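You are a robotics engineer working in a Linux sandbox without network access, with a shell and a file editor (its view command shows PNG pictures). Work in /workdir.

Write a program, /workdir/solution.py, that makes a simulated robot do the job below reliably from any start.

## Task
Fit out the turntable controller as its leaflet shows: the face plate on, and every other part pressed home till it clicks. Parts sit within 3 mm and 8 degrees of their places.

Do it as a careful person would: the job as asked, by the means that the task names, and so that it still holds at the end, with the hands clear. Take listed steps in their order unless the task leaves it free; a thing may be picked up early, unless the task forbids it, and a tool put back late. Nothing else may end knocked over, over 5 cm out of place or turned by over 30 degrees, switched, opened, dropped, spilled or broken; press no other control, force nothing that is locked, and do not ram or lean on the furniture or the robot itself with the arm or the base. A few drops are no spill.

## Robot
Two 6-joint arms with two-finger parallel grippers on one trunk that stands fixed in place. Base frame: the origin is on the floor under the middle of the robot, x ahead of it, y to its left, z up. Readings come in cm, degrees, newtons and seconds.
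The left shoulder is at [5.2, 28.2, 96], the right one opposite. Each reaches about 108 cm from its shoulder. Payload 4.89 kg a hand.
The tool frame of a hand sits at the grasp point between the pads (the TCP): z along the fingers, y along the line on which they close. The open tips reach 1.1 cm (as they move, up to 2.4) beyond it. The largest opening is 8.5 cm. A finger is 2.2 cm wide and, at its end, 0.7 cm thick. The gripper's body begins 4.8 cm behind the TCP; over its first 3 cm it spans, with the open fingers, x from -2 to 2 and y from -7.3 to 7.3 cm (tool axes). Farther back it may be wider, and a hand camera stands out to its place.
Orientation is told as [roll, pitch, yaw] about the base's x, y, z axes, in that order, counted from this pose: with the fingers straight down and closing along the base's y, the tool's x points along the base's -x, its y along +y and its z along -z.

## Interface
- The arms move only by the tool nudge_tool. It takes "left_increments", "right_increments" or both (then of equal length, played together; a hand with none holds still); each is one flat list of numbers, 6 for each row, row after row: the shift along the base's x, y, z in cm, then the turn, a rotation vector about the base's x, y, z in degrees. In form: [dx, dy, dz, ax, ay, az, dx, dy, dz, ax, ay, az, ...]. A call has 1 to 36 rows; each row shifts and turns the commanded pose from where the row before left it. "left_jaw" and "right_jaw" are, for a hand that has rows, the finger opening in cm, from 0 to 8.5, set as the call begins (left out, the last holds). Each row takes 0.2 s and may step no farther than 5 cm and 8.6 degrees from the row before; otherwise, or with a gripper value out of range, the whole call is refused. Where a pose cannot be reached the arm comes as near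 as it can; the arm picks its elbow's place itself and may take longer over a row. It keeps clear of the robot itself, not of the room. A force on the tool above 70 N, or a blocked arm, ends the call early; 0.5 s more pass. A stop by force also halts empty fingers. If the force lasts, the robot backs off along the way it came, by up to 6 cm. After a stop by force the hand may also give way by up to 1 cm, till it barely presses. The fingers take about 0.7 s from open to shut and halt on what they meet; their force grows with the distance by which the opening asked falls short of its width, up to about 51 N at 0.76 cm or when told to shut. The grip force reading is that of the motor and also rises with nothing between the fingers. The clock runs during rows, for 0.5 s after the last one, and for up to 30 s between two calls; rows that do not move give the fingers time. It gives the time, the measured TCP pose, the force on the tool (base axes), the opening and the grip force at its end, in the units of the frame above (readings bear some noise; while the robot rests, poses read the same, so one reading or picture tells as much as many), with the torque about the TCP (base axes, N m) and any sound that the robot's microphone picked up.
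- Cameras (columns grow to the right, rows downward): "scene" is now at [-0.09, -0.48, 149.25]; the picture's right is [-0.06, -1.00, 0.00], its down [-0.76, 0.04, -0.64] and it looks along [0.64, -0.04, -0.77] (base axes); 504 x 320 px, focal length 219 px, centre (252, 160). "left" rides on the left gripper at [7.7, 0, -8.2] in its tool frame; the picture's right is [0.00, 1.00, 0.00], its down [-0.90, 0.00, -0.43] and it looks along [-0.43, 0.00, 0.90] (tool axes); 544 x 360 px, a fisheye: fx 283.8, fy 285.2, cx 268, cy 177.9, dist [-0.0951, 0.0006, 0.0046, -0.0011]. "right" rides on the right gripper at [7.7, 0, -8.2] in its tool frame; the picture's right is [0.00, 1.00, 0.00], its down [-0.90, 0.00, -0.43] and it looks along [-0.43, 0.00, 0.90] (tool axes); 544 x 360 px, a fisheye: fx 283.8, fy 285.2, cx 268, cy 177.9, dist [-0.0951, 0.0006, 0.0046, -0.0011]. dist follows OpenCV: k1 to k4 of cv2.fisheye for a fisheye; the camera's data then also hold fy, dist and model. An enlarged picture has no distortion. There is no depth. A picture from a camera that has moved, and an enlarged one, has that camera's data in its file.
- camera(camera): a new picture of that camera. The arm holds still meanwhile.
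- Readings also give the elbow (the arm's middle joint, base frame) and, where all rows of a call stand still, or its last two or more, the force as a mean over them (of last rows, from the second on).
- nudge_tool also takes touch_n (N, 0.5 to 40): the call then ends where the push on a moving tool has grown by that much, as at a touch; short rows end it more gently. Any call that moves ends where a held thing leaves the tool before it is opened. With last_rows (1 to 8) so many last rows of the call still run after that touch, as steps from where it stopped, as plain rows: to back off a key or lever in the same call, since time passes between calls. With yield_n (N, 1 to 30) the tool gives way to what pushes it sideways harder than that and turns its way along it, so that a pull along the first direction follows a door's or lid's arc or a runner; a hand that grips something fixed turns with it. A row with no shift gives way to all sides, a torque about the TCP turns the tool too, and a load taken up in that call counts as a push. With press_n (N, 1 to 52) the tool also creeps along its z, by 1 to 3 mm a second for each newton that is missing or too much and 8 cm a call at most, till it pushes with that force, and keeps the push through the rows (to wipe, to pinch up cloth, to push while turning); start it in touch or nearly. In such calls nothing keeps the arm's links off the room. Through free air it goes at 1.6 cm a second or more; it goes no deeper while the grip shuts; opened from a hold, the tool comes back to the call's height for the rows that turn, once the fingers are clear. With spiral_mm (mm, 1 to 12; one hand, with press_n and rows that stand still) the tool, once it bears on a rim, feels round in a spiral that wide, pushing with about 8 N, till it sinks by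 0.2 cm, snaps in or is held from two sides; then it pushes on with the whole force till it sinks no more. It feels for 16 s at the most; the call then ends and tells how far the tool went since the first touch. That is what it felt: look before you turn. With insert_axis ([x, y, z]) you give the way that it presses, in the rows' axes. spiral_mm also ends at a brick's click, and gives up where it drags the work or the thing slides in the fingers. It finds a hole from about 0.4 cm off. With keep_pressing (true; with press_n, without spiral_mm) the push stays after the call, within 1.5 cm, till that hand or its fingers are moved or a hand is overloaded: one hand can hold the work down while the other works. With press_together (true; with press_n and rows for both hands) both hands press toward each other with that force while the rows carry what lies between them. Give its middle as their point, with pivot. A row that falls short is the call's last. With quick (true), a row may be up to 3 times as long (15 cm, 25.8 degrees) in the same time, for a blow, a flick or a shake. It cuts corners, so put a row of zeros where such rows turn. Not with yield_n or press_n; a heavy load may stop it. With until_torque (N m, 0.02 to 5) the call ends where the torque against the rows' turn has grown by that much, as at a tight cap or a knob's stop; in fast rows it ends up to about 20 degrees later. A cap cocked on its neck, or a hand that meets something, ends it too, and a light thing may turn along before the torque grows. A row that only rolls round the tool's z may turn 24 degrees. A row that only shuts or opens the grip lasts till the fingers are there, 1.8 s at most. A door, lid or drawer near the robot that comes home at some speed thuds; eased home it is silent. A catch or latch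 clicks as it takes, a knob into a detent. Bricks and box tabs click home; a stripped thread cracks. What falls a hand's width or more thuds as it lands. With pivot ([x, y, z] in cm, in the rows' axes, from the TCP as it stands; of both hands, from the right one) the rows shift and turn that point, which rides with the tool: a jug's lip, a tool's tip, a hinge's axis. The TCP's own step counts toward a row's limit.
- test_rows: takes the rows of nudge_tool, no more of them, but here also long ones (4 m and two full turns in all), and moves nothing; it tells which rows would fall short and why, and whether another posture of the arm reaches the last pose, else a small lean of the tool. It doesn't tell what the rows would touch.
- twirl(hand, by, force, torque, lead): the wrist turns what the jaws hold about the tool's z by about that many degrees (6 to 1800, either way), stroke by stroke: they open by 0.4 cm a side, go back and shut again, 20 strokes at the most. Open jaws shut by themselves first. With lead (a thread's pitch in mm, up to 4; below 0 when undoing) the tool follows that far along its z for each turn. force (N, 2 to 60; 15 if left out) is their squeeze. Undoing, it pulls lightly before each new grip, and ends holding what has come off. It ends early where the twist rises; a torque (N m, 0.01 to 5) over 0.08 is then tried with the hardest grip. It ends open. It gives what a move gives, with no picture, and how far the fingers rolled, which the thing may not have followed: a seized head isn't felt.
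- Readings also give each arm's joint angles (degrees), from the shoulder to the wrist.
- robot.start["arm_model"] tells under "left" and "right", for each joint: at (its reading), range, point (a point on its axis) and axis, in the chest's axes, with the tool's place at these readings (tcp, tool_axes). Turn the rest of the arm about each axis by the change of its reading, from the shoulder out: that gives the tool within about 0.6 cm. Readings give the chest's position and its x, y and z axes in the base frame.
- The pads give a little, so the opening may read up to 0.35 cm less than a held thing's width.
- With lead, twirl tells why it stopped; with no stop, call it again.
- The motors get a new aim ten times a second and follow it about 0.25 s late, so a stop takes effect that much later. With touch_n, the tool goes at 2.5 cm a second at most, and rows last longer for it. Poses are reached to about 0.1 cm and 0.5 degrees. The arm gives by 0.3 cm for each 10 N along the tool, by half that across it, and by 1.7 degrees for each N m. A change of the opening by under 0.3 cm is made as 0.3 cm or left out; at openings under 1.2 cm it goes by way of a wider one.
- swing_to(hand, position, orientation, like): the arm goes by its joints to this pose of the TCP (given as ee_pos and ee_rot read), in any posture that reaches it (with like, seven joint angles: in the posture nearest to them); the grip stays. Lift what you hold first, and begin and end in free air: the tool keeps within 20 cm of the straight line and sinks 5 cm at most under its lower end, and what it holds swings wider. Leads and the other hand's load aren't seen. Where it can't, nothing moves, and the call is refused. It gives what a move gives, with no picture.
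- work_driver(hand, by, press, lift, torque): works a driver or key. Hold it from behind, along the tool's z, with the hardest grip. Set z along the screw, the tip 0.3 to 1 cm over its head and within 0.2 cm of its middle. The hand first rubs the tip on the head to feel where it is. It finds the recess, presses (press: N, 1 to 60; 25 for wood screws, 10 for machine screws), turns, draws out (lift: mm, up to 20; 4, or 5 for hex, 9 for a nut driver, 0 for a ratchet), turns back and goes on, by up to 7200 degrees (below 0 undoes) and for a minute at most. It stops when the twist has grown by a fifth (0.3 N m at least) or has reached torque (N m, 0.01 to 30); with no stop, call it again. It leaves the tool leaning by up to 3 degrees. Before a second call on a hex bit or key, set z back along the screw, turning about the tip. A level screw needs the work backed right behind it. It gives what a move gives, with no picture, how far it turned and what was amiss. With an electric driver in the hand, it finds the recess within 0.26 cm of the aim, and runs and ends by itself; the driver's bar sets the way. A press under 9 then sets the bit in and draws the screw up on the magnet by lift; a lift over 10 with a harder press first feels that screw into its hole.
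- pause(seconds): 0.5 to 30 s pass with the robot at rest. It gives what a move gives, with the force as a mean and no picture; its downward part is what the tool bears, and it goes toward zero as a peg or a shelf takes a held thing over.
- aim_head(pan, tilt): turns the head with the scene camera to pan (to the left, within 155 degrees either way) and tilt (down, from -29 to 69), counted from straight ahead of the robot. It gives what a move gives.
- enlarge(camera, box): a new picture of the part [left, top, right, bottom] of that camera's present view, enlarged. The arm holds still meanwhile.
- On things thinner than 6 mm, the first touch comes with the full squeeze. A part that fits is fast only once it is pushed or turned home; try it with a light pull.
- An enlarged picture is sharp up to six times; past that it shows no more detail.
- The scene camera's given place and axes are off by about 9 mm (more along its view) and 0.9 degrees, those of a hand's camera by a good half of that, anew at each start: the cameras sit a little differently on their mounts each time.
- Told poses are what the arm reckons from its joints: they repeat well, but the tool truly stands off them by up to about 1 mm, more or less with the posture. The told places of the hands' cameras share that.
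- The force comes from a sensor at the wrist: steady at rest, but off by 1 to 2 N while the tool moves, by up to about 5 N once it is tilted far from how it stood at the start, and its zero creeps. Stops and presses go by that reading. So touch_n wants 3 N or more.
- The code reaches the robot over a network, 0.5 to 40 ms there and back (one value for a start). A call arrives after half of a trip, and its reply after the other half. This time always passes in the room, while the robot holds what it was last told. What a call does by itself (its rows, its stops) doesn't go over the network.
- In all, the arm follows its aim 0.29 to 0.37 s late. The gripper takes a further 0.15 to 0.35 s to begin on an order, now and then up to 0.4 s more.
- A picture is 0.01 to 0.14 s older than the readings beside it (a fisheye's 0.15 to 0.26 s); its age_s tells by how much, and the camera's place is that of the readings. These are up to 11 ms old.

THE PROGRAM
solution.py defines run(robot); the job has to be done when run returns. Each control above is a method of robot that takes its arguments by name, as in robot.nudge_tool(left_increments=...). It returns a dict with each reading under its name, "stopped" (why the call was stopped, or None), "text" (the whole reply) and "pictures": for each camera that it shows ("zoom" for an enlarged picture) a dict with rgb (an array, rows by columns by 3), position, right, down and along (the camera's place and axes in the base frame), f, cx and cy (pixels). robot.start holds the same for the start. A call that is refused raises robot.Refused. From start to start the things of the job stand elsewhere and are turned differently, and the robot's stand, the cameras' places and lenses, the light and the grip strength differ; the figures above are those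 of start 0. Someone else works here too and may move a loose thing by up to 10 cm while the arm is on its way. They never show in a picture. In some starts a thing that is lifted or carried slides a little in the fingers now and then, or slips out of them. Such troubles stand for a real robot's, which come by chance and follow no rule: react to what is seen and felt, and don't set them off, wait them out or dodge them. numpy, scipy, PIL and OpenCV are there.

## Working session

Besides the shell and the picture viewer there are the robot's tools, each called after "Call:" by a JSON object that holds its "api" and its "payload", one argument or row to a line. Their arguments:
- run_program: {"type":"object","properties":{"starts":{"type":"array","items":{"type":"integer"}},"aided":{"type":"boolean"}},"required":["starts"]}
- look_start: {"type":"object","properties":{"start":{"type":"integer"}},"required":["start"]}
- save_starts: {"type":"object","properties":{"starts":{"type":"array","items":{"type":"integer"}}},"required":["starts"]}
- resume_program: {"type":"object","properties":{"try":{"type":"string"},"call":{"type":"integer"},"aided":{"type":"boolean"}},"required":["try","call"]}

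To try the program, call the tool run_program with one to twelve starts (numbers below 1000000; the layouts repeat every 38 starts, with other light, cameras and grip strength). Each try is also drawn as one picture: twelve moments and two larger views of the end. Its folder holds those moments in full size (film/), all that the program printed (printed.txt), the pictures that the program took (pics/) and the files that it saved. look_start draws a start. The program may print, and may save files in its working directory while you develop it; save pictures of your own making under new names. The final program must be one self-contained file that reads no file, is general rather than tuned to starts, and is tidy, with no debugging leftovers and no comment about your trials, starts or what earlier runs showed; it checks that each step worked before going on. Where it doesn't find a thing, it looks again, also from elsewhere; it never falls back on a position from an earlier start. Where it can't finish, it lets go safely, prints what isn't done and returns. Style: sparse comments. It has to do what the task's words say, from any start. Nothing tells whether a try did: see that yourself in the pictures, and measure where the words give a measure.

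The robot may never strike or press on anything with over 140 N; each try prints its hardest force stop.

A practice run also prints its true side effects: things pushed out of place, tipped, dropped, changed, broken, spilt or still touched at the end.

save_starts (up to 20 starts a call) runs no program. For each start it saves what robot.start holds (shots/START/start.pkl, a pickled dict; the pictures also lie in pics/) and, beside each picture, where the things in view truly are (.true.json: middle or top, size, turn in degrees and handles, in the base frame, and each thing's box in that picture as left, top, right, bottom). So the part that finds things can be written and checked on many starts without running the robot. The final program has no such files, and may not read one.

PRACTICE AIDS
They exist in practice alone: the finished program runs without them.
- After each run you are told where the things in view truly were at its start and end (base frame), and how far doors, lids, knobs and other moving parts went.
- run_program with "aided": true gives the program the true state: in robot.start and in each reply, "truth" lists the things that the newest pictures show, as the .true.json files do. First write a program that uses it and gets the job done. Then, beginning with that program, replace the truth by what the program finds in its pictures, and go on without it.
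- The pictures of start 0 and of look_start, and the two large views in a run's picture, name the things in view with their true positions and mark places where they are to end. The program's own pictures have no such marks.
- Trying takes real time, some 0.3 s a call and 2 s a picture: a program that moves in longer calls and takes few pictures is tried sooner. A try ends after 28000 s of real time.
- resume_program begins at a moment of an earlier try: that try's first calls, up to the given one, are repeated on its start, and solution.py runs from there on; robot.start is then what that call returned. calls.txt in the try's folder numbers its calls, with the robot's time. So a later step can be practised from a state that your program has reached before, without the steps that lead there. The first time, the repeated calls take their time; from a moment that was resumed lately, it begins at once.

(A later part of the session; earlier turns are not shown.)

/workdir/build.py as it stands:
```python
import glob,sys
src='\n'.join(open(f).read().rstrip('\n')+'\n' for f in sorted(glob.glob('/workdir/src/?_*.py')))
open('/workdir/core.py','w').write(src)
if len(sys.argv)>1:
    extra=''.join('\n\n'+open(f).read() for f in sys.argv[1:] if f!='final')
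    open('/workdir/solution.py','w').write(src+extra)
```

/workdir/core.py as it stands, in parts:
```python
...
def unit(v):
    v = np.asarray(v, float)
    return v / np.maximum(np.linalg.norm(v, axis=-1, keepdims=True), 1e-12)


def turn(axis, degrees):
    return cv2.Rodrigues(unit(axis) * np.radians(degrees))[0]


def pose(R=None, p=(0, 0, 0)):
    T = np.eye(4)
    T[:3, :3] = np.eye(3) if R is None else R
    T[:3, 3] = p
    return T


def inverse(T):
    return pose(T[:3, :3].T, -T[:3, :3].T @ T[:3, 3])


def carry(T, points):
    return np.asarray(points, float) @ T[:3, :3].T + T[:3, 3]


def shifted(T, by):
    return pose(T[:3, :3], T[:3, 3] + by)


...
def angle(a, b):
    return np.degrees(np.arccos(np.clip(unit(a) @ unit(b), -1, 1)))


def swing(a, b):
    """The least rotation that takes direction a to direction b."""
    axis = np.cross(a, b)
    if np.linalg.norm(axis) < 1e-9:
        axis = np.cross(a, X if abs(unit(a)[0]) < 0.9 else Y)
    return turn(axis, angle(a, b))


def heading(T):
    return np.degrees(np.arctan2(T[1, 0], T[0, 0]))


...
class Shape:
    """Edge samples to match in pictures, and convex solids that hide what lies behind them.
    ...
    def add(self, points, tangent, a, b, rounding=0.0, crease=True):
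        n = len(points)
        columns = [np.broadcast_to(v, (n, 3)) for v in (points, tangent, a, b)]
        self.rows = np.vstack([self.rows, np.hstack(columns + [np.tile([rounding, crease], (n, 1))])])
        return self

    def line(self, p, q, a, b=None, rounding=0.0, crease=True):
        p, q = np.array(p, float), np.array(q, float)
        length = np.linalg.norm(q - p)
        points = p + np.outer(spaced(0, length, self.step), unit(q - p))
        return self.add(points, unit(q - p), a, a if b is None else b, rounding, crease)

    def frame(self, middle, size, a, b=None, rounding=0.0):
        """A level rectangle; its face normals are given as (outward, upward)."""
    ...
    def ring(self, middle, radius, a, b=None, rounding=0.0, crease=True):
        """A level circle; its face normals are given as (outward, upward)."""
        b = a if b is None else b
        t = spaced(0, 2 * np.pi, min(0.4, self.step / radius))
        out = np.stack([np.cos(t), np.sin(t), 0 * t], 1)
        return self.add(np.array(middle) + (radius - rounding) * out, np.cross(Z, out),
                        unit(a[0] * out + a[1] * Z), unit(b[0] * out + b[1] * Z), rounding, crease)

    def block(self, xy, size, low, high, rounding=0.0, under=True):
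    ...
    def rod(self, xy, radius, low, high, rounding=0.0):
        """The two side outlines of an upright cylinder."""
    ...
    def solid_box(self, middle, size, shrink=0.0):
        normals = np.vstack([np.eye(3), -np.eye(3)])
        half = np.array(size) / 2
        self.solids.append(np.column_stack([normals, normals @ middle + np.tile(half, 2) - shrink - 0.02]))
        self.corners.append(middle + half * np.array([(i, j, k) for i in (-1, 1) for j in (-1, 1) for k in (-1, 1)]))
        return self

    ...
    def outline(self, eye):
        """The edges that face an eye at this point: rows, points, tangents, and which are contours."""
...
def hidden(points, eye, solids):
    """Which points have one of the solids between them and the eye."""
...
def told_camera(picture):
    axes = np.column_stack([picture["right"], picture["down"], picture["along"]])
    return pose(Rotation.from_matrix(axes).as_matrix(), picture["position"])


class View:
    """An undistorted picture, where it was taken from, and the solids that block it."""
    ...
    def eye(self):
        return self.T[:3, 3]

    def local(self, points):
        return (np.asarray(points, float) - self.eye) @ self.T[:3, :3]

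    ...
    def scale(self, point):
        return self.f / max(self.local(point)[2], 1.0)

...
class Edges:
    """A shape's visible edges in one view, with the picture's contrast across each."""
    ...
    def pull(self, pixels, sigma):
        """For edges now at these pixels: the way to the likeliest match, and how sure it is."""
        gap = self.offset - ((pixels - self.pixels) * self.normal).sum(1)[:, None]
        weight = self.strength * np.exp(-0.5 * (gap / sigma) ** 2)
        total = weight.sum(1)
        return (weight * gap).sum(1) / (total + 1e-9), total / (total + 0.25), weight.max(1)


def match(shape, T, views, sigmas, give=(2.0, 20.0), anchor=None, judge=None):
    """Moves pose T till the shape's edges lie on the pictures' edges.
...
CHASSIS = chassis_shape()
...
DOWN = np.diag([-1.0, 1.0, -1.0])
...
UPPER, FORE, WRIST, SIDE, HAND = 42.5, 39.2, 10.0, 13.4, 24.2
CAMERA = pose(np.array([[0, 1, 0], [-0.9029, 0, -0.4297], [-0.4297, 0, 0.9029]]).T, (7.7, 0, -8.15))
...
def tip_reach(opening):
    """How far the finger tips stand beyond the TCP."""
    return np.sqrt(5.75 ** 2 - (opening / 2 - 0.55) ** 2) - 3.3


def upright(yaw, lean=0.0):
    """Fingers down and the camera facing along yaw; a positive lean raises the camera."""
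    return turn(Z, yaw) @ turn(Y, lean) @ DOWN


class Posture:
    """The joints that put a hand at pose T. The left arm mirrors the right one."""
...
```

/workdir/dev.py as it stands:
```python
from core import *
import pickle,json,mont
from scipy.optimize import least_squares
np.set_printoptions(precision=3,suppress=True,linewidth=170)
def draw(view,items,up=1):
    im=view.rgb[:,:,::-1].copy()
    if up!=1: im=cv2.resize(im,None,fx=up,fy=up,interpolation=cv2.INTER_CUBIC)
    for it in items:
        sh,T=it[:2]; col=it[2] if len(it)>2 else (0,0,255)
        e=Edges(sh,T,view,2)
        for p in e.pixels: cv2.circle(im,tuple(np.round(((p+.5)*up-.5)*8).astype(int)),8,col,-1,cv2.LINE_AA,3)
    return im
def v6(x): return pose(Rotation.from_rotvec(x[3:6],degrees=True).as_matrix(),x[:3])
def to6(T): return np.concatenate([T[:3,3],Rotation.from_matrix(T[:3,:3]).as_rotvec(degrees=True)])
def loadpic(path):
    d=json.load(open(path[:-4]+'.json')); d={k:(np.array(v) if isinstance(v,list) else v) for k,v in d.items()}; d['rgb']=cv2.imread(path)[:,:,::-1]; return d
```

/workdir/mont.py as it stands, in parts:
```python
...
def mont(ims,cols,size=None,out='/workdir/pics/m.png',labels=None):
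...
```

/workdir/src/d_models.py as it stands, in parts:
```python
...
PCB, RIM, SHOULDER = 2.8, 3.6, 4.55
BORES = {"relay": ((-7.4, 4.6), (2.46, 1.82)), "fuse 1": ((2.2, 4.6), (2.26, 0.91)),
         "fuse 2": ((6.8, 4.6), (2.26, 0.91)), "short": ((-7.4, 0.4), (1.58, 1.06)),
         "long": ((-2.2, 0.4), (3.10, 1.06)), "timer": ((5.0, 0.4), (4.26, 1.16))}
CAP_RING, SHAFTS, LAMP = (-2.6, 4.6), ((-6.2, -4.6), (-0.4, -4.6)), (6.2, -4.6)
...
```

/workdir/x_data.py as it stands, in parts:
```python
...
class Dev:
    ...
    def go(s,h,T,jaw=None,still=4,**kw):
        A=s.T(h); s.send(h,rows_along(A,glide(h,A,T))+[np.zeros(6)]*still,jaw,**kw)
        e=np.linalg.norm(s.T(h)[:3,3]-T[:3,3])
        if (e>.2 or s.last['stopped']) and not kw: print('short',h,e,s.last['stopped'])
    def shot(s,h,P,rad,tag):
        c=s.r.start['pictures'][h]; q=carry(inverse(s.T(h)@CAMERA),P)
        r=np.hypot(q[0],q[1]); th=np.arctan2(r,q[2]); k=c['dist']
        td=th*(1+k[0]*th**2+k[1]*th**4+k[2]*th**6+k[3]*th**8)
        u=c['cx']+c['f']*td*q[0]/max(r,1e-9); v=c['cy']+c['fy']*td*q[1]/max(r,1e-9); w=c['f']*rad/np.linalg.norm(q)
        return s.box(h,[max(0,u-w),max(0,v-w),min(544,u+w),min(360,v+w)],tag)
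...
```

```bash
cd /workdir; ls -l --time-style=full-iso runs/008_start16 | cut -c30-; grep -E "^(above|step|short)" runs/008_start16/printed.txt; head -12 runs/008_start16/calls.txt | tr '\n' ';'
cat > t6.py <<'E'
from dev import *
L=pickle.load(open('runs/008_start16/log.pkl','rb'))
def tool(r,h): return pose(Rotation.from_euler('xyz',r[h+'_ee_rot'],degrees=True).as_matrix()@DOWN,r[h+'_ee_pos'])
out={}
if __name__=='__main__':
 for h in('right','left'):
    rows=[]; T0=pose(turn(Z,-45),(70.3,-5.7,74.9))
    print('told mount',np.mean([to6(inverse(CAMERA)@inverse(tool(r,h))@told_camera(c)) for t,hh,c,r,_ in L if hh==h],0),np.std([to6(inverse(CAMERA)@inverse(tool(r,h))@told_camera(c)) for t,hh,c,r,_ in L if hh==h],0))
    for t,hh,c,r,_ in L:
        if t!='chassis' or hh!=h: continue
        v=View(c); cand=[match(CHASSIS,shifted(T0,(a,b,0)),[v],(.4,.2,.1,.05,.03,.02),give=(1,1)) for a in(-.5,.5) for b in(-.5,.5)]
        T,s=max(cand,key=lambda t:t[1]); rows.append((v.T,inverse(T)@v.T,s))
    def res(x):
        Tc=pose(turn(Z,x[9]),x[6:9]); return np.array([to6(inverse(Tc)@r[0]@v6(x[:6])@inverse(r[1]))*[1,1,1,.3,.3,.3] for r in rows]).ravel()
    x=least_squares(res,np.r_[np.zeros(6),T0[:3,3],-45],loss='cauchy',f_scale=.1).x
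    print(x); print(np.c_[res(x).reshape(-1,6)/[1,1,1,.3,.3,.3],[r[2] for r in rows]]); out[h]=x
 pickle.dump(out,open('g4.pkl','wb'))
 mont.mont([c['rgb'][:,:,::-1] for t,h,c,r,_ in L if t[:6]=='finger' and h=='right'][:3]+[c['rgb'][:,:,::-1] for t,h,c,r,_ in L if t[:6]=='finger' and h=='left'][6:9],3)
E
python3 t6.py
```

```text
4737 1970-01-01 00:00:00.000000000 +0000 calls.txt
4096 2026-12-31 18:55:55.440455354 +0000 film
1509 1970-01-01 00:00:00.000000000 +0000 film.png
8898 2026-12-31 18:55:37.560454700 +0000 log.pkl
2288 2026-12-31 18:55:14.684091996 +0000 pics
2966 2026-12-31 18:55:37.476158198 +0000 printed.txt
1591 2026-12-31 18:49:59.574265458 +0000 solution.py
short right 0.22541979059785758 None
short right 0.25203923414951623 None
short left 0.22489997776790066 None
short left 0.20471973620896136 None
above [62.33, -13.65, 80.02] [-0.2, 0.2, -0.2] [-0.3, -1.1, 0.7] 0.0 None 506.8
step [62.33, -13.65, 80.02] [-0.2, 0.2, -0.2] [-0.2, -1.1, 0.8] 0.0 None 508.4
step [62.33, -13.65, 80.02] [-0.2, 0.2, -0.2] [-0.5, -1.0, 0.8] 0.0 None 509.9
step [62.44, -13.65, 80.0] [-0.2, 0.2, 0.3] [0.0, -1.1, 0.2] 0.0 None 511.4
1 3.5 s nudge_tool;2 6.3 s nudge_tool;3 10.4 s nudge_tool;4 10.4 s enlarge;5 14.5 s nudge_tool;6 14.6 s enlarge;7 21.1 s nudge_tool;8 21.1 s enlarge;9 26.7 s nudge_tool;10 26.7 s enlarge;11 30.8 s nudge_tool;12 30.9 s enlarge;told mount [-0.003 -0.03   0.043 -0.074  0.043  0.001] [0.024 0.024 0.017 0.084 0.086 0.049]
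[ -0.202   0.004  -0.669   0.449   0.638   0.128  70.35   -5.726  74.802 -45.145]
[[ 0.008  0.015 -0.013  0.053  0.079  0.051  0.735]
 [ 0.017 -0.008 -0.003 -0.016 -0.236 -0.031  0.798]
 [-0.004 -0.007 -0.006 -0.043 -0.114  0.015  0.694]
 [-0.001  0.018  0.043 -0.    -0.087 -0.005  0.808]
 [-0.01   0.016  0.     0.11  -0.142  0.002  0.733]
 [ 0.01  -0.011 -0.024  0.146 -0.295 -0.009  0.749]
 [-0.005  0.012 -0.023  0.486 -0.064 -0.016  0.716]
 [-0.025 -0.025  0.078  0.1    0.019 -0.018  0.705]
 [ 0.009 -0.01  -0.019  0.125 -0.188  0.012  0.746]]
told mount [-0.003  0.015 -0.03  -0.04  -0.022 -0.01 ] [0.053 0.051 0.036 0.085 0.077 0.057]
[ -0.546  -0.313  -0.173  -0.086   0.574  -0.135  70.402  -5.792  74.861 -45.192]
[[-0.015  0.01   0.011  0.079  0.076  0.052  0.813]
 [ 0.018 -0.011  0.012  0.025 -0.21  -0.034  0.816]
 [ 0.015 -0.023 -0.011 -0.047 -0.109 -0.013  0.762]
 [ 0.008  0.008  0.034  0.081 -0.023  0.024  0.873]
 [-0.005  0.009 -0.024  0.105 -0.131  0.04   0.804]
 [ 0.001 -0.001 -0.036  0.232 -0.177 -0.033  0.815]
 [-0.007  0.026 -0.045  0.389 -0.06  -0.021  0.784]
 [-0.015 -0.019  0.087  0.115 -0.027 -0.015  0.78 ]]
```

View /workdir/pics/m.png

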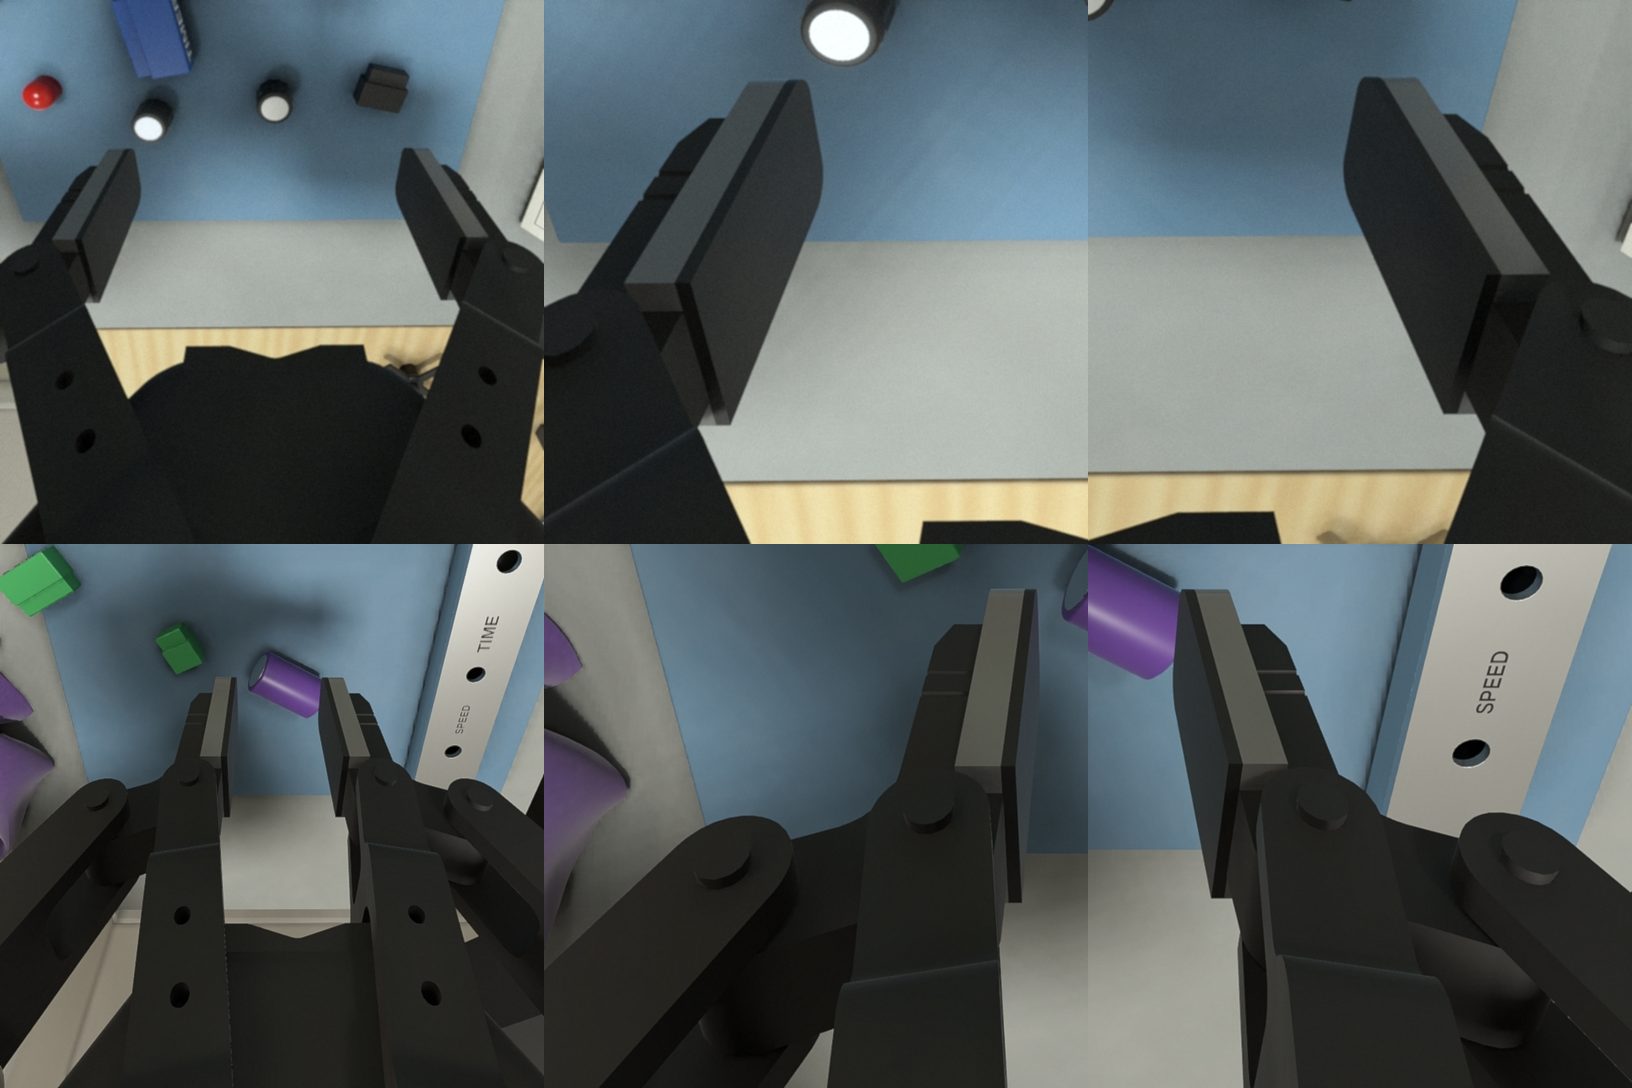

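```bash
cd /workdir; python3 - <<'E'
from dev import *
L=pickle.load(open('runs/008_start16/log.pkl','rb'))
ims=[];lab=[]
for key in('round','fluted knob[80','red','orange','face','short'):
    c=[c['rgb'][:,:,::-1] for t,h,c,r,_ in L if t.startswith(key)]
    c=[i[100:444,100:444] if key in('fluted knob[80','red','short') else i for i in c]
    ims+=(c+c)[1:6]
mont.mont(ims,5,(330,330))
E
```

```text
(no output)
```

View /workdir/pics/m.png

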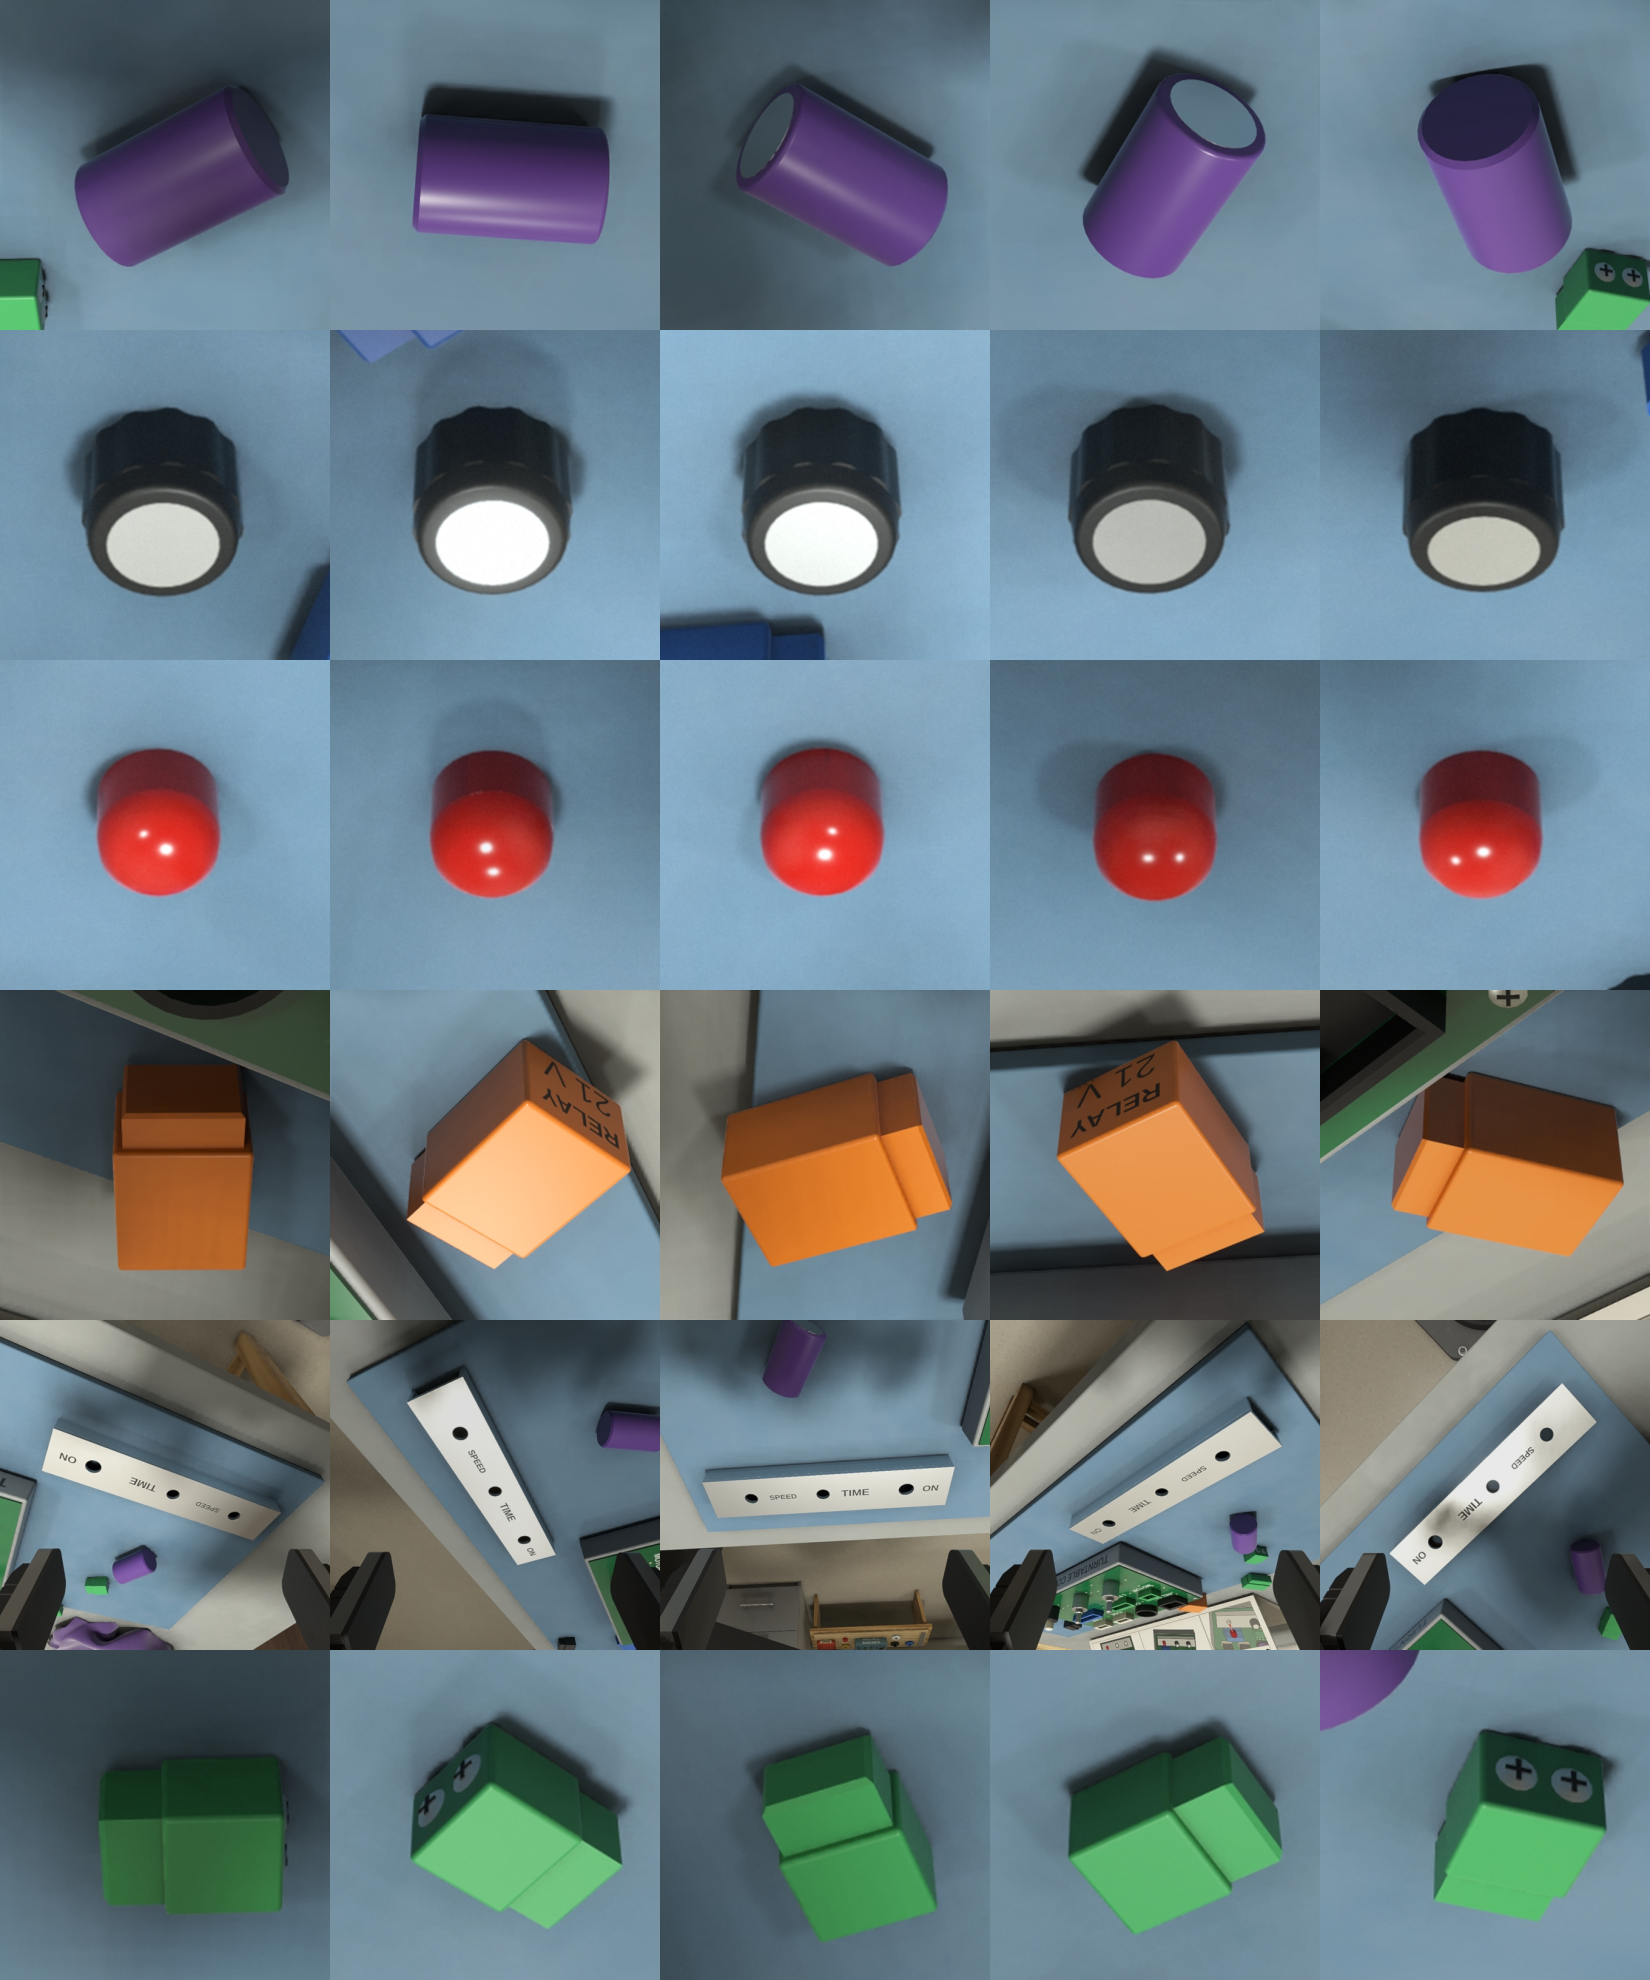

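```bash
cd /workdir; cat > t7.py <<'E'
from dev import *
L=pickle.load(open('runs/008_start16/log.pkl','rb')); M=pickle.load(open('g4.pkl','rb'))
def plug(a,b,h,fa,fb,fh,r):
    s=Shape(.15).block((0,0),(a,b),fh,h,r)
    s.frame((0,0,0),(fa-.16,fb-.16),(1,-.4),(0,-1))
    for i in(-1,1):
        for j in(-1,1): s.line((i*fa/2,j*fb/2,.2),(i*fa/2,j*fb/2,fh),i*X,j*Y)
    return s.solid_box((0,0,fh/2+.1),(fa-.1,fb-.1,fh+.1))
def cap(r,h,rr,d,c):
    return Shape(.15).rod((0,0),r,0.15,h-.1).ring((0,0,h-rr),r,(1,0),(0,1),rr).ring((0,0,h),d,(0,1)).ring((0,0,0),r-c,(1,-1),(0,-1)).ring((0,0,.15),r,(1,0),(1,-1),crease=False)
def knob(r,r2,h,rr,d,hf):
    return Shape(.15).rod((0,0),r,0,hf).ring((0,0,h-rr),r2,(1,0),(0,1),rr,False).ring((0,0,h),d,(0,1)).ring((0,0,0),r,(1,0),(0,-1)).rod((0,0),r2,hf,h-rr)
def lens(r,hc,h):
    s=Shape(.15).rod((0,0),r,0,hc).ring((0,0,0),r,(1,0),(0,-1))
    for a in np.radians(np.arange(5,90,10)):
        n=lambda a:(np.cos(a)/r,np.sin(a)/(h-hc))
        s.ring((0,0,hc+(h-hc)*np.sin(a)),r*np.cos(a),n(a-.087),n(a+.087),crease=False)
    return s
def plate(a,b,h,x0,x1,x2,r0,r2):
    s=Shape(.3).frame((0,0,h),(a,b),(1,0),(0,1))
    for j in(-1,1): s.line((-a/2,j*b/2,0),(a/2,j*b/2,0),j*Y)
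    s.step=.1
    for x,r in((x0,r0),(x1,r0),(x2,r2)): s.ring((x,0,h),r,(0,1))
    return s
K={'orange':(plug,[2.8,2.2,4.2,2.4,1.76,.8,.08]),'fuse':(plug,[2.6,1.2,2.4,2.2,.85,.8,.08]),'short':(plug,[1.7,1.3,2.3,1.52,1.0,.8,.08]),'long':(plug,[3.2,1.3,2.3,3.04,1.0,.8,.08]),'timer':(plug,[4.6,1.5,3,4.2,1.1,.8,.08]),
 'round':(cap,[1.23,3.85,.15,.95,.12]),'fluted':(knob,[1.06,1.0,1.6,.12,.72,1.15]),'red':(lens,[.85,1.0,1.6]),'face':(plate,[19.2,4,1.5,-6.2,-.4,6.2,.5,.55])}
tags=list(dict.fromkeys(t for t,*_ in L if '[' in t)); ims=[]
for tag in tags:
    k=tag.split()[0]; f,g=K[k]; g=np.array(g,float); c=np.array(json.loads(tag[tag.index('['):])); h=1.6 if k in('fluted','red') else 1.5 if k=='face' else g[1] if k=='round' else g[2]
    V=[View(p,v6(M[hh][:6])) for t,hh,p,r,_ in L if t==tag]; sh=f(*g)
    Rs=[np.eye(3)] if k in('fluted','red') else [turn(Z,-45),turn(Z,135)] if k=='face' else [turn(Z,a)@turn(X,90) for a in range(0,360,30)]
    T,s=max((match(sh,pose(R,c-R@(0,0,h/2)),V,(.3,.2,.1,.05,.03),give=(1,(3,3,20))) for R in Rs),key=lambda t:t[1])
    for sig in(.05,.04,.03,.02,.02,.015,.015):
        sh=f(*g); T,s=match(sh,T,V,(sig,)); H=np.diag(np.r_[np.ones(len(g))*1e3,np.ones(6)]); b=np.zeros(len(g)+6)
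        for v in V:
            w=max(sig*v.scale(c),.9); e=Edges(sh,T,v,2.5*w+1); gap,sure,_=e.pull(e.pixels,w); W=carry(T,e.points); q=v.local(W)
            sl=np.column_stack([e.normal,-(e.normal*q[:,:2]).sum(1)/q[:,2]])*v.f/q[:,2:]@v.T[:3,:3].T; A=[]
            for i in range(len(g)):
                for d in(1e-4,-1e-4):
                    g2=g.copy(); g2[i]+=d; s2=f(*g2)
                    if s2.rows.shape==sh.rows.shape: break
                rows,P,_,_=s2.outline(carry(inverse(T),v.eye)); full=np.zeros((len(sh.rows),3)); full[e.rows]=e.points; full[rows]=P
                A.append((((full[e.rows]-e.points)/d@T[:3,:3].T)*sl).sum(1))
            J=np.c_[np.array(A).T,sl,np.cross(W-T[:3,3],sl)]; H+=(J.T*sure)@J; b+=J.T@(sure*gap)
        g+=np.linalg.solve(H,b)[:len(g)]
    print(tag,g,round(s,2),carry(T,(0,0,h/2)),T[2,:3]); 
    im=draw(V[2],[(f(*g),T)]); ims.append(im if k in('face','orange','timer') else im[80:464,80:464])
mont.mont(ims,4,(400,400))
E
python3 t7.py
```

```text
fuse carrier[68.5, -24.8, 75.5] [2.594 1.295 2.391 2.215 0.823 0.832 0.136] 0.51 [ 68.553 -24.775  75.441] [ 0.002  1.    -0.017]
fuse carrier[88.3, -14.2, 75.5] [ 2.532  1.187  2.352  2.204  0.837  0.825 -0.017] 0.56 [ 88.281 -14.164  75.461] [-0.002  1.    -0.01 ]
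timer module[77.0, -20.8, 75.6] [4.547 1.482 2.971 4.204 1.091 0.848 0.035] 0.61 [ 77.034 -20.777  75.583] [-0.004  1.     0.001]
fluted knob[84.5, -19.2, 75.7] [1.085 1.013 1.6   0.159 0.758 1.221] 0.66 [ 84.497 -19.147  75.657] [0.004 0.    1.   ]
fluted knob[80.3, -25.2, 75.7] [1.081 1.013 1.607 0.159 0.759 1.204] 0.61 [ 80.326 -25.16   75.651] [ 0.003 -0.     1.   ]
red lamp lens[74.7, -28.2, 75.7] [0.837 0.821 1.702] 0.55 [ 74.757 -28.194  75.641] [-0.003 -0.029  1.   ]
face plate[47.7, 0.5, 75.6] [19.191  4.002  1.467 -6.185 -0.391  6.203  0.482  0.544] 0.8 [47.748  0.416 75.678] [0.001 0.005 1.   ]
orange relay[74.3, 5.7, 76.0] [2.776 2.091 4.18  2.413 1.721 0.85  0.001] 0.56 [74.35   5.681 75.949] [ 0.     1.    -0.011]
short terminal plug[60.1, 11.7, 75.5] [1.708 1.264 2.391 1.528 1.012 0.829 0.029] 0.58 [60.209 11.654 75.528] [0.004 1.    0.   ]
long terminal plug[67.7, 14.0, 75.5] [ 3.195  1.241  2.384  3.05   0.99   0.846 -0.029] 0.58 [67.742 13.923 75.525] [ 0.001  1.    -0.009]
round capacitor[54.3, 9.0, 76.1] [1.248 3.922 0.161 0.99  0.125] 0.56 [54.289  8.895 76.13 ] [-0.059  0.998 -0.006]
```

View /workdir/pics/m.png

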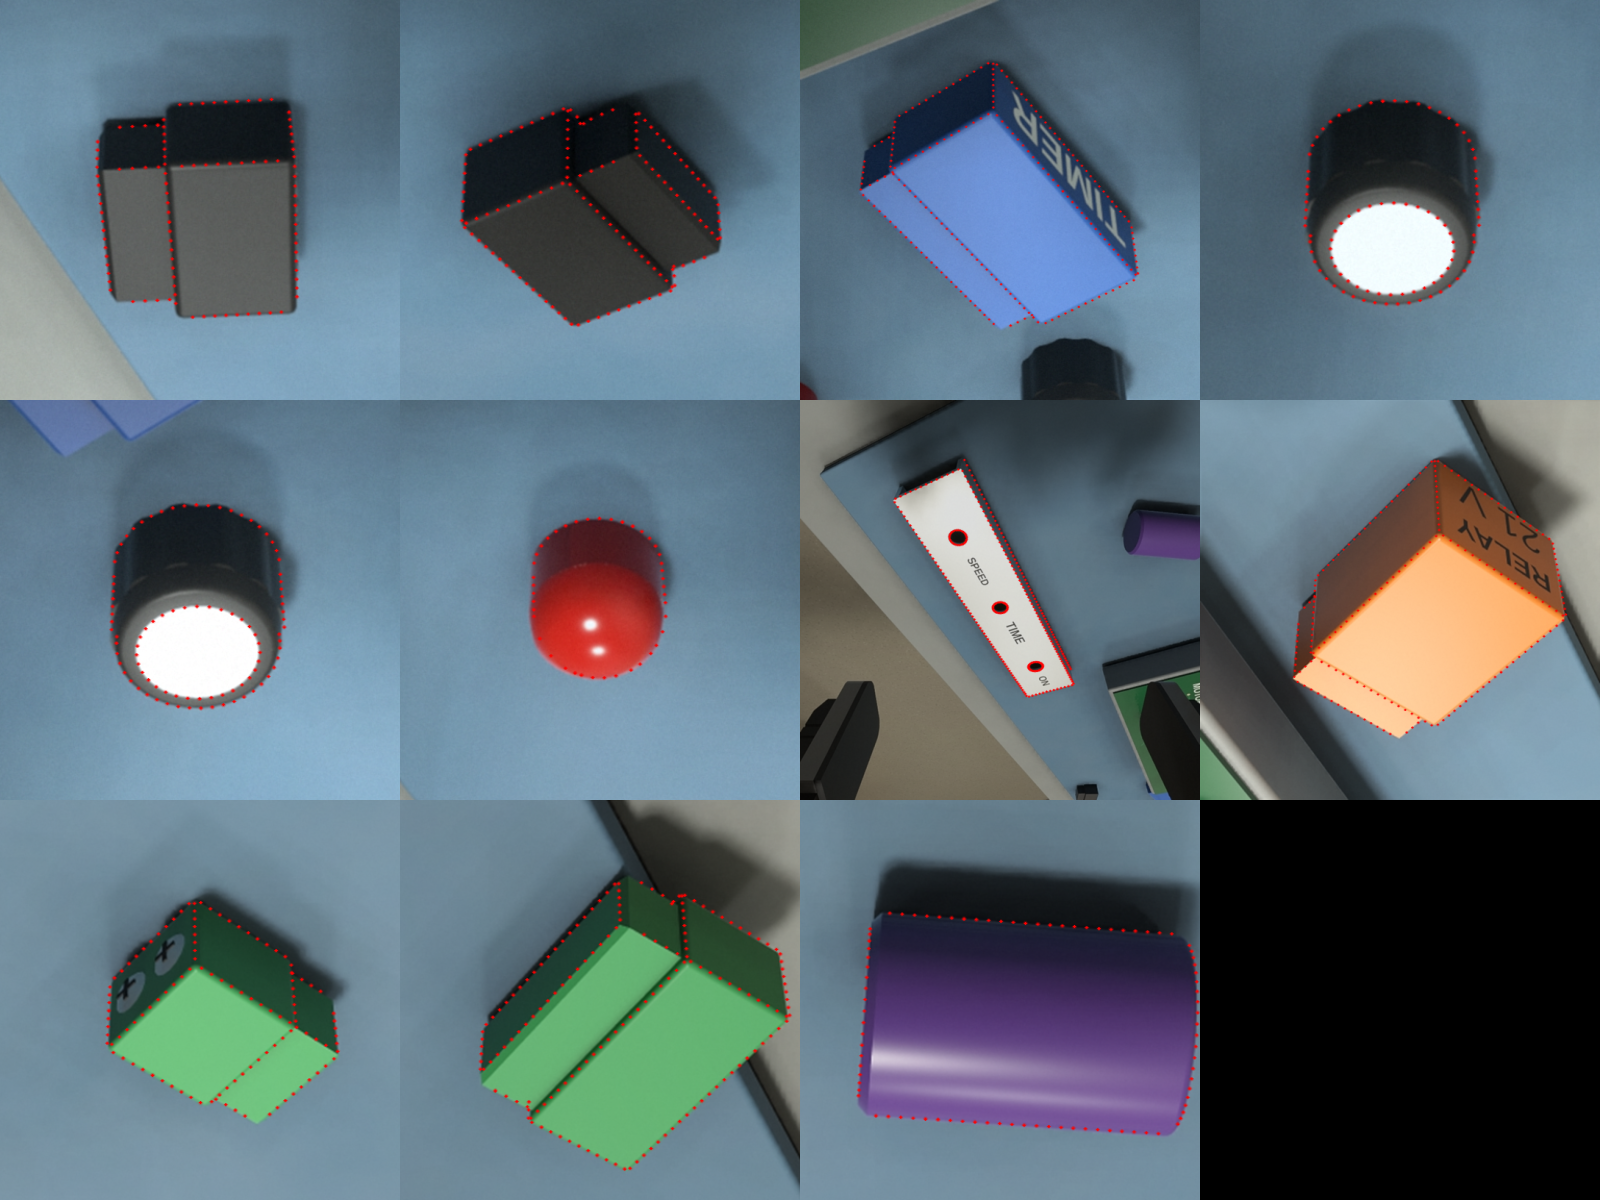

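```bash
cd /workdir; cat >> src/d_models.py <<'E'


class Kind:
    """A kind of part. Its frame has the origin under its foot and z up, as it sits when fitted."""

    def __init__(self, colour, shape, size, grip, round=False):
        self.colour, self.shape, self.size = colour, shape, np.array(size, float)
        self.grip, self.round = grip, round
        self.middle = np.array([0, 0, size[2] / 2])
        self.corners = np.vstack(shape.corners)
        self.radius = np.linalg.norm(self.corners - self.middle, axis=1).max()


def plug_in(colour, size, foot):
    s = Shape(0.15).block((0, 0), size[:2], 0.82, size[2], 0.05)
    s.frame((0, 0, 0), np.subtract(foot, 0.16), (1, -0.4), (0, -1))
    for i in (-1, 1):
        for j in (-1, 1):
            xy = (i * foot[0] / 2, j * foot[1] / 2)
            s.line((*xy, 0.2), (*xy, 0.8), i * X, j * Y)
    s.solid_box((0, 0, 0.45), (*foot, 0.9), 0.07)
    return Kind(colour, s, size, (0.85, size[2]))


def capacitor():
    s = Shape(0.15).rod((0, 0), 1.24, 0, 3.9, 0.15)
    s.ring((0, 0, 3.74), 1.24, (1, 0), (0, 1), 0.16, False).ring((0, 0, 3.9), 0.99, (0, 1))
    s.ring((0, 0, 0), 1.12, (1, -1), (0, -1)).ring((0, 0, 0.15), 1.24, (1, 0), (1, -1), crease=False)
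    return Kind("purple", s, (2.48, 2.48, 3.9), (0.9, 3.75), True)


def knob():
    s = Shape(0.12).rod((0, 0), 1.08, 0, 1.2).rod((0, 0), 1.01, 1.1, 1.6, 0.15)
    s.ring((0, 0, 1.44), 1.01, (1, 0), (0, 1), 0.16, False).ring((0, 0, 1.6), 0.76, (0, 1))
    s.ring((0, 0, 0), 1.08, (1, 0), (0, -1))
    return Kind("black", s, (2.18, 2.18, 1.6), (0, 1.25), True)


def lens():
    s = Shape(0.12).rod((0, 0), 0.84, 0, 0.95).ring((0, 0, 0), 0.84, (1, 0), (0, -1))
    for a in np.radians(np.arange(5, 90, 10)):
        normals = [(np.cos(b) / 0.84, np.sin(b) / 0.68) for b in (a - 0.087, a + 0.087)]
        s.ring((0, 0, 0.95 + 0.68 * np.sin(a)), 0.84 * np.cos(a), *normals, crease=False)
    s.corners.append(s.rows[s.rows[:, 2] > 1.1, :3][::3])
    return Kind("red", s, (1.68, 1.68, 1.62), (0, 1.05), True)


def face_plate():
    s = Shape(0.3).frame((0, 0, 1.5), (19.2, 4), (1, 0), (0, 1)).solid_box((0, 0, 0.75), (19.2, 4, 1.5))
    for j in (-1, 1):
        s.line((-9.6, 2 * j, 0), (9.6, 2 * j, 0), j * Y)
    s.step = 0.1
    for (x, _), radius in zip(SHAFTS + (LAMP,), (0.48, 0.48, 0.545)):
        s.ring((x, 0, 1.5), radius, (0, 1))
    return Kind("white", s, (19.2, 4, 1.5), (0, 1.5))


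KINDS = {"relay": plug_in("orange", (2.8, 2.2, 4.2), (2.4, 1.76)),
         "capacitor": capacitor(),
         "fuse carrier": plug_in("black", (2.6, 1.2, 2.4), (2.2, 0.84)),
         "short plug": plug_in("green", (1.72, 1.3, 2.39), (1.52, 1.0)),
         "long plug": plug_in("green", (3.22, 1.3, 2.39), (3.04, 1.0)),
         "timer": plug_in("blue", (4.6, 1.5, 3.0), (4.2, 1.1)),
         "face plate": face_plate(), "knob": knob(), "lens": lens()}
E
cat > src/f_room.py <<'E'

# ---------------------------------------------------------------- keeping clear

def box(middle, size, T=np.eye(4)):
    """A box as one row: its middle, half sizes and axes, for a frame at pose T."""
    return np.concatenate([carry(T, middle), np.array(size) / 2, T[:3, :3].T.ravel()])[None]


def between(low, high, T=np.eye(4)):
    return box(np.add(low, high) / 2, np.abs(np.subtract(high, low)), T)


def moved(boxes, T):
    axes = boxes[:, 6:].reshape(-1, 3, 3) @ T[:3, :3].T
    return np.hstack([carry(T, boxes[:, :3]), boxes[:, 3:6], axes.reshape(-1, 9)])


def as_solids(boxes):
    axes = boxes[:, 6:].reshape(-1, 3, 3)
    return [np.column_stack([np.vstack([a, -a]), np.concatenate([a @ b[:3], -a @ b[:3]]) + np.tile(b[3:6], 2)])
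            for a, b in zip(axes, boxes)]


def clearance(A, B, shifts=np.zeros((1, 3)), enough=3.0):
    """The least gap between boxes A and boxes B, for each shift of A; negative where they overlap."""
    a, b = A[:, 6:].reshape(-1, 3, 3), B[:, 6:].reshape(-1, 3, 3)
    span_a = (np.abs(a) * A[:, 3:6, None]).sum(1) + np.ptp(shifts, axis=0) / 2 + enough
    span_b = (np.abs(b) * B[:, 3:6, None]).sum(1)
    apart = A[:, None, :3] + (shifts.min(0) + shifts.max(0)) / 2 - B[None, :, :3]
    i, j = np.nonzero((np.abs(apart) < span_a[:, None] + span_b[None]).all(2))
    if not len(i):
        return np.full(len(shifts), enough)
    a, b = a[i], b[j]
    axes = np.concatenate([a, b, np.cross(a[:, :, None], b[:, None]).reshape(-1, 9, 3)], 1)
    length = np.linalg.norm(axes, axis=2)
    axes = axes / np.maximum(length, 0.05)[..., None]
    radius = (np.abs(axes @ a.transpose(0, 2, 1)) * A[i, None, 3:6]).sum(2)
    radius += (np.abs(axes @ b.transpose(0, 2, 1)) * B[j, None, 3:6]).sum(2) + 99 * (length < 0.05)
    offset = axes @ (A[i, :3] - B[j, :3])[..., None] + axes @ shifts.T
    return np.minimum((np.abs(offset) - radius[..., None]).max(1).min(0), enough)


def finger_boxes(opening):
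    y, tip = opening / 2, tip_reach(opening)
    return np.vstack([between((-x, side * (y + inner), tip - top), (x, side * (y + outer), tip - end))
                      for side in (-1, 1) for x, inner, outer, top, end in (
                          (1.1, 0, 0.68, 3.75, 0), (0.75, 0.6, 1.35, 4, 0.55),
                          (1.95, 0.1, 1.45, 7.5, 3.85), (1.4, 1, 3.4, 7.5, 4.4))])


HAND_BODY = np.vstack([between((-2, -7.5, -10.3), (2, 7.5, -4.8)), between((-3.8, -3.8, -19), (3.8, 3.8, -8.8)),
                       between((-5.9, -1.8, -12.7), (-3.4, 1.8, -8.4)), between((3.7, -1, -13.2), (7, 1, -10.5)),
                       box((0, 0, -1.9), (2.9, 2.9, 3.3), CAMERA), between((-4.5, -4.5, -30), (4.5, 4.5, -19))])


def beam(p, q, width):
    return box((0, 0, 0), (width, width, np.linalg.norm(q - p) + width), pose(swing(Z, unit(q - p)), (p + q) / 2))


def body_boxes(side, T):
    """All of a hand at pose T but its fingers, with the wrist and the forearm."""
    arm = Posture(side, T)
    bend = arm.knuckle + SIDE * arm.across
    return np.vstack([moved(HAND_BODY, T), beam(bend, arm.centre, 9), beam(arm.knuckle, bend, 9),
                      beam(arm.elbow, arm.knuckle, 9)])


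def part_boxes(kind, T):
    if not kind.round:
        return box(kind.middle, kind.size, T)
    size = kind.size * (1, 0.42, 1)
    return np.vstack([box(kind.middle, size, T @ pose(turn(Z, a))) for a in (0, 45, 90, 135)])


def chassis_boxes(T):
    boxes = [box((0, 0, PCB / 2), (21, 14.4, PCB), T), box((*CAP_RING, PCB), (2.9, 2.9, 1.6), T)]
    boxes += [box((*xy, PCB), (*np.add(bore, 0.64), 1.6), T) for xy, bore in BORES.values()]
    boxes += [box((*xy, PCB), (1.8, 1.8, 3.5), T) for xy in SHAFTS + (LAMP,)]
    boxes += [box((*xy, 5), (0.7, 0.7, 2.3), T) for xy in SHAFTS] + [box((*LAMP, 5), (1, 1, 1.3), T)]
    return np.vstack(boxes)


BOARD_SIZE = (62.0, 30.0, 0.9)
SHEET = pose(turn(X, -27), (0, -9.65, 0))


def leaflet_boxes(T):
    return np.vstack([between((-21, 0, 0), (21, 6, 29.8), T @ SHEET), between((-21, -3, 0), (21, 9.7, 13), T)])

E
cat > x_run.py <<'E'
def run(robot):
    d=Dev(robot); tr=robot.start['truth']
    seen={}
    def note(r):
        for t in r.get('truth',[]): seen.setdefault((t['name'],round(t['centre'][0]/2),round(t['centre'][1]/2)),t)
    def get(n): return next((t for t in seen.values() if t['name']==n),None)
    def P(t,z=None): return pose(turn(Z,t['yaw']),(*t['centre'][:2],t['foot_top_z'][0]))
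    note(robot.start); note(d.box('scene',[130,10,374,254],'scene'))
    C=P(get('controller chassis')); B=P(get('blue work board')) if get('blue work board') else pose(turn(Z,-45),C[:3,3])
    yaw=heading(B)+90
    park={'left':pose(upright(20),(35,45,110)),'right':pose(upright(-20),(35,-55,110))}
    if C[1,3]<-30: park['right']=pose(upright(-60),(15,-85,110))
    for h,sg in(('right',1),('left',-1)): d.go(h,park[h])
    note(d.box('scene',[130,10,374,254],'scene'))
    for h,sg in(('right',1),('left',-1)):
        spot=carry(B,(sg*15,-2,0)); spot[2]=106
        d.go(h,pose(upright(yaw),spot))
        note(d.box(h,[130,205,410,360],'fingers'))
        for bx in([70,0,290,220],[250,0,470,220],[120,60,420,360]): note(d.box(h,bx,'survey'))
        d.go(h,park[h])
    Lf=get('controller leaflet'); hard=[chassis_boxes(C),box((0,0,70),(400,400,9.8))]
    if Lf: hard.append(leaflet_boxes(P(Lf)))
    hard=np.vstack(hard); blk=as_solids(hard[:1])+(as_solids(hard[-2:]) if Lf else [])
    def views(h,p,n,dist,rad,tag):
        dirs=[]
        cand=[]
        for yw in range(0,360,30):
            for lean in(10,-10,-25):
                for off in(-20,0,12):
                    R=upright(yw,lean); ray=R@CAMERA[:3,:3]@turn(X,-off)@Z; T=pose(R,p-dist*ray-R@CAMERA[:3,3])
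                    if angle(ray,-Z)<50 and Posture(h,T).ok and clearance(np.vstack([body_boxes(h,T),moved(finger_boxes(8.5),T)]),hard)[0]>2.5 and not hidden(p[None]+(0,0,.0 if tag!='chassis' else 4),p-dist*ray,blk)[0]: cand.append((T,ray))
        for i in range(n):
            if not cand: print('no view',tag); return
            w=Posture(h,d.T(h)).wrist
            T,ray=min(cand,key=lambda c:np.linalg.norm(Posture(h,c[0]).wrist-w)*.1+(abs(angle(c[1],-Z)-22) if not dirs else -min(48,min(angle(c[1],r) for r in dirs))))
            dirs.append(ray); d.go(h,T,still=3); note(d.shot(h,p,rad,tag))
    for h in('right','left'):
        d.go(h,pose(upright(yaw),(*C[:2,3],102)) if Posture(h,pose(upright(yaw),(*C[:2,3],102))).ok else d.T(h))
        views(h,carry(C,(0,0,2.8)),3,27,11,'chassis')
        for t in list(seen.values()):
            if t['name'] in('controller chassis','purple cloth','blue work board','controller leaflet') or 'size' not in t: continue
            p=np.array(t['centre']); 
            if np.linalg.norm(p-B[:3,3])>42: continue
            if (np.linalg.norm(p[:2]-(6,42))<np.linalg.norm(p[:2]-(6,-42)))!=(h=='left'): continue
            odd=t['tilt'] not in(0,90) or t['foot_top_z'][0]<74.7
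            plate=t['name']=='face plate'
            views(h,p,3 if odd else 2,26 if plate else 22,12 if plate else 4.5,json.dumps(t))
        d.go(h,shifted(d.T(h),(0,0,8))); d.go(h,park[h])
    pickle.dump(([(a,b,r) for a,b,c,r,_ in d.log],list(seen.values())),open('log.pkl','wb'))
import json
E
python3 build.py x_data.py x_run.py; python3 -c "import solution"
```

```text
(no output)
```

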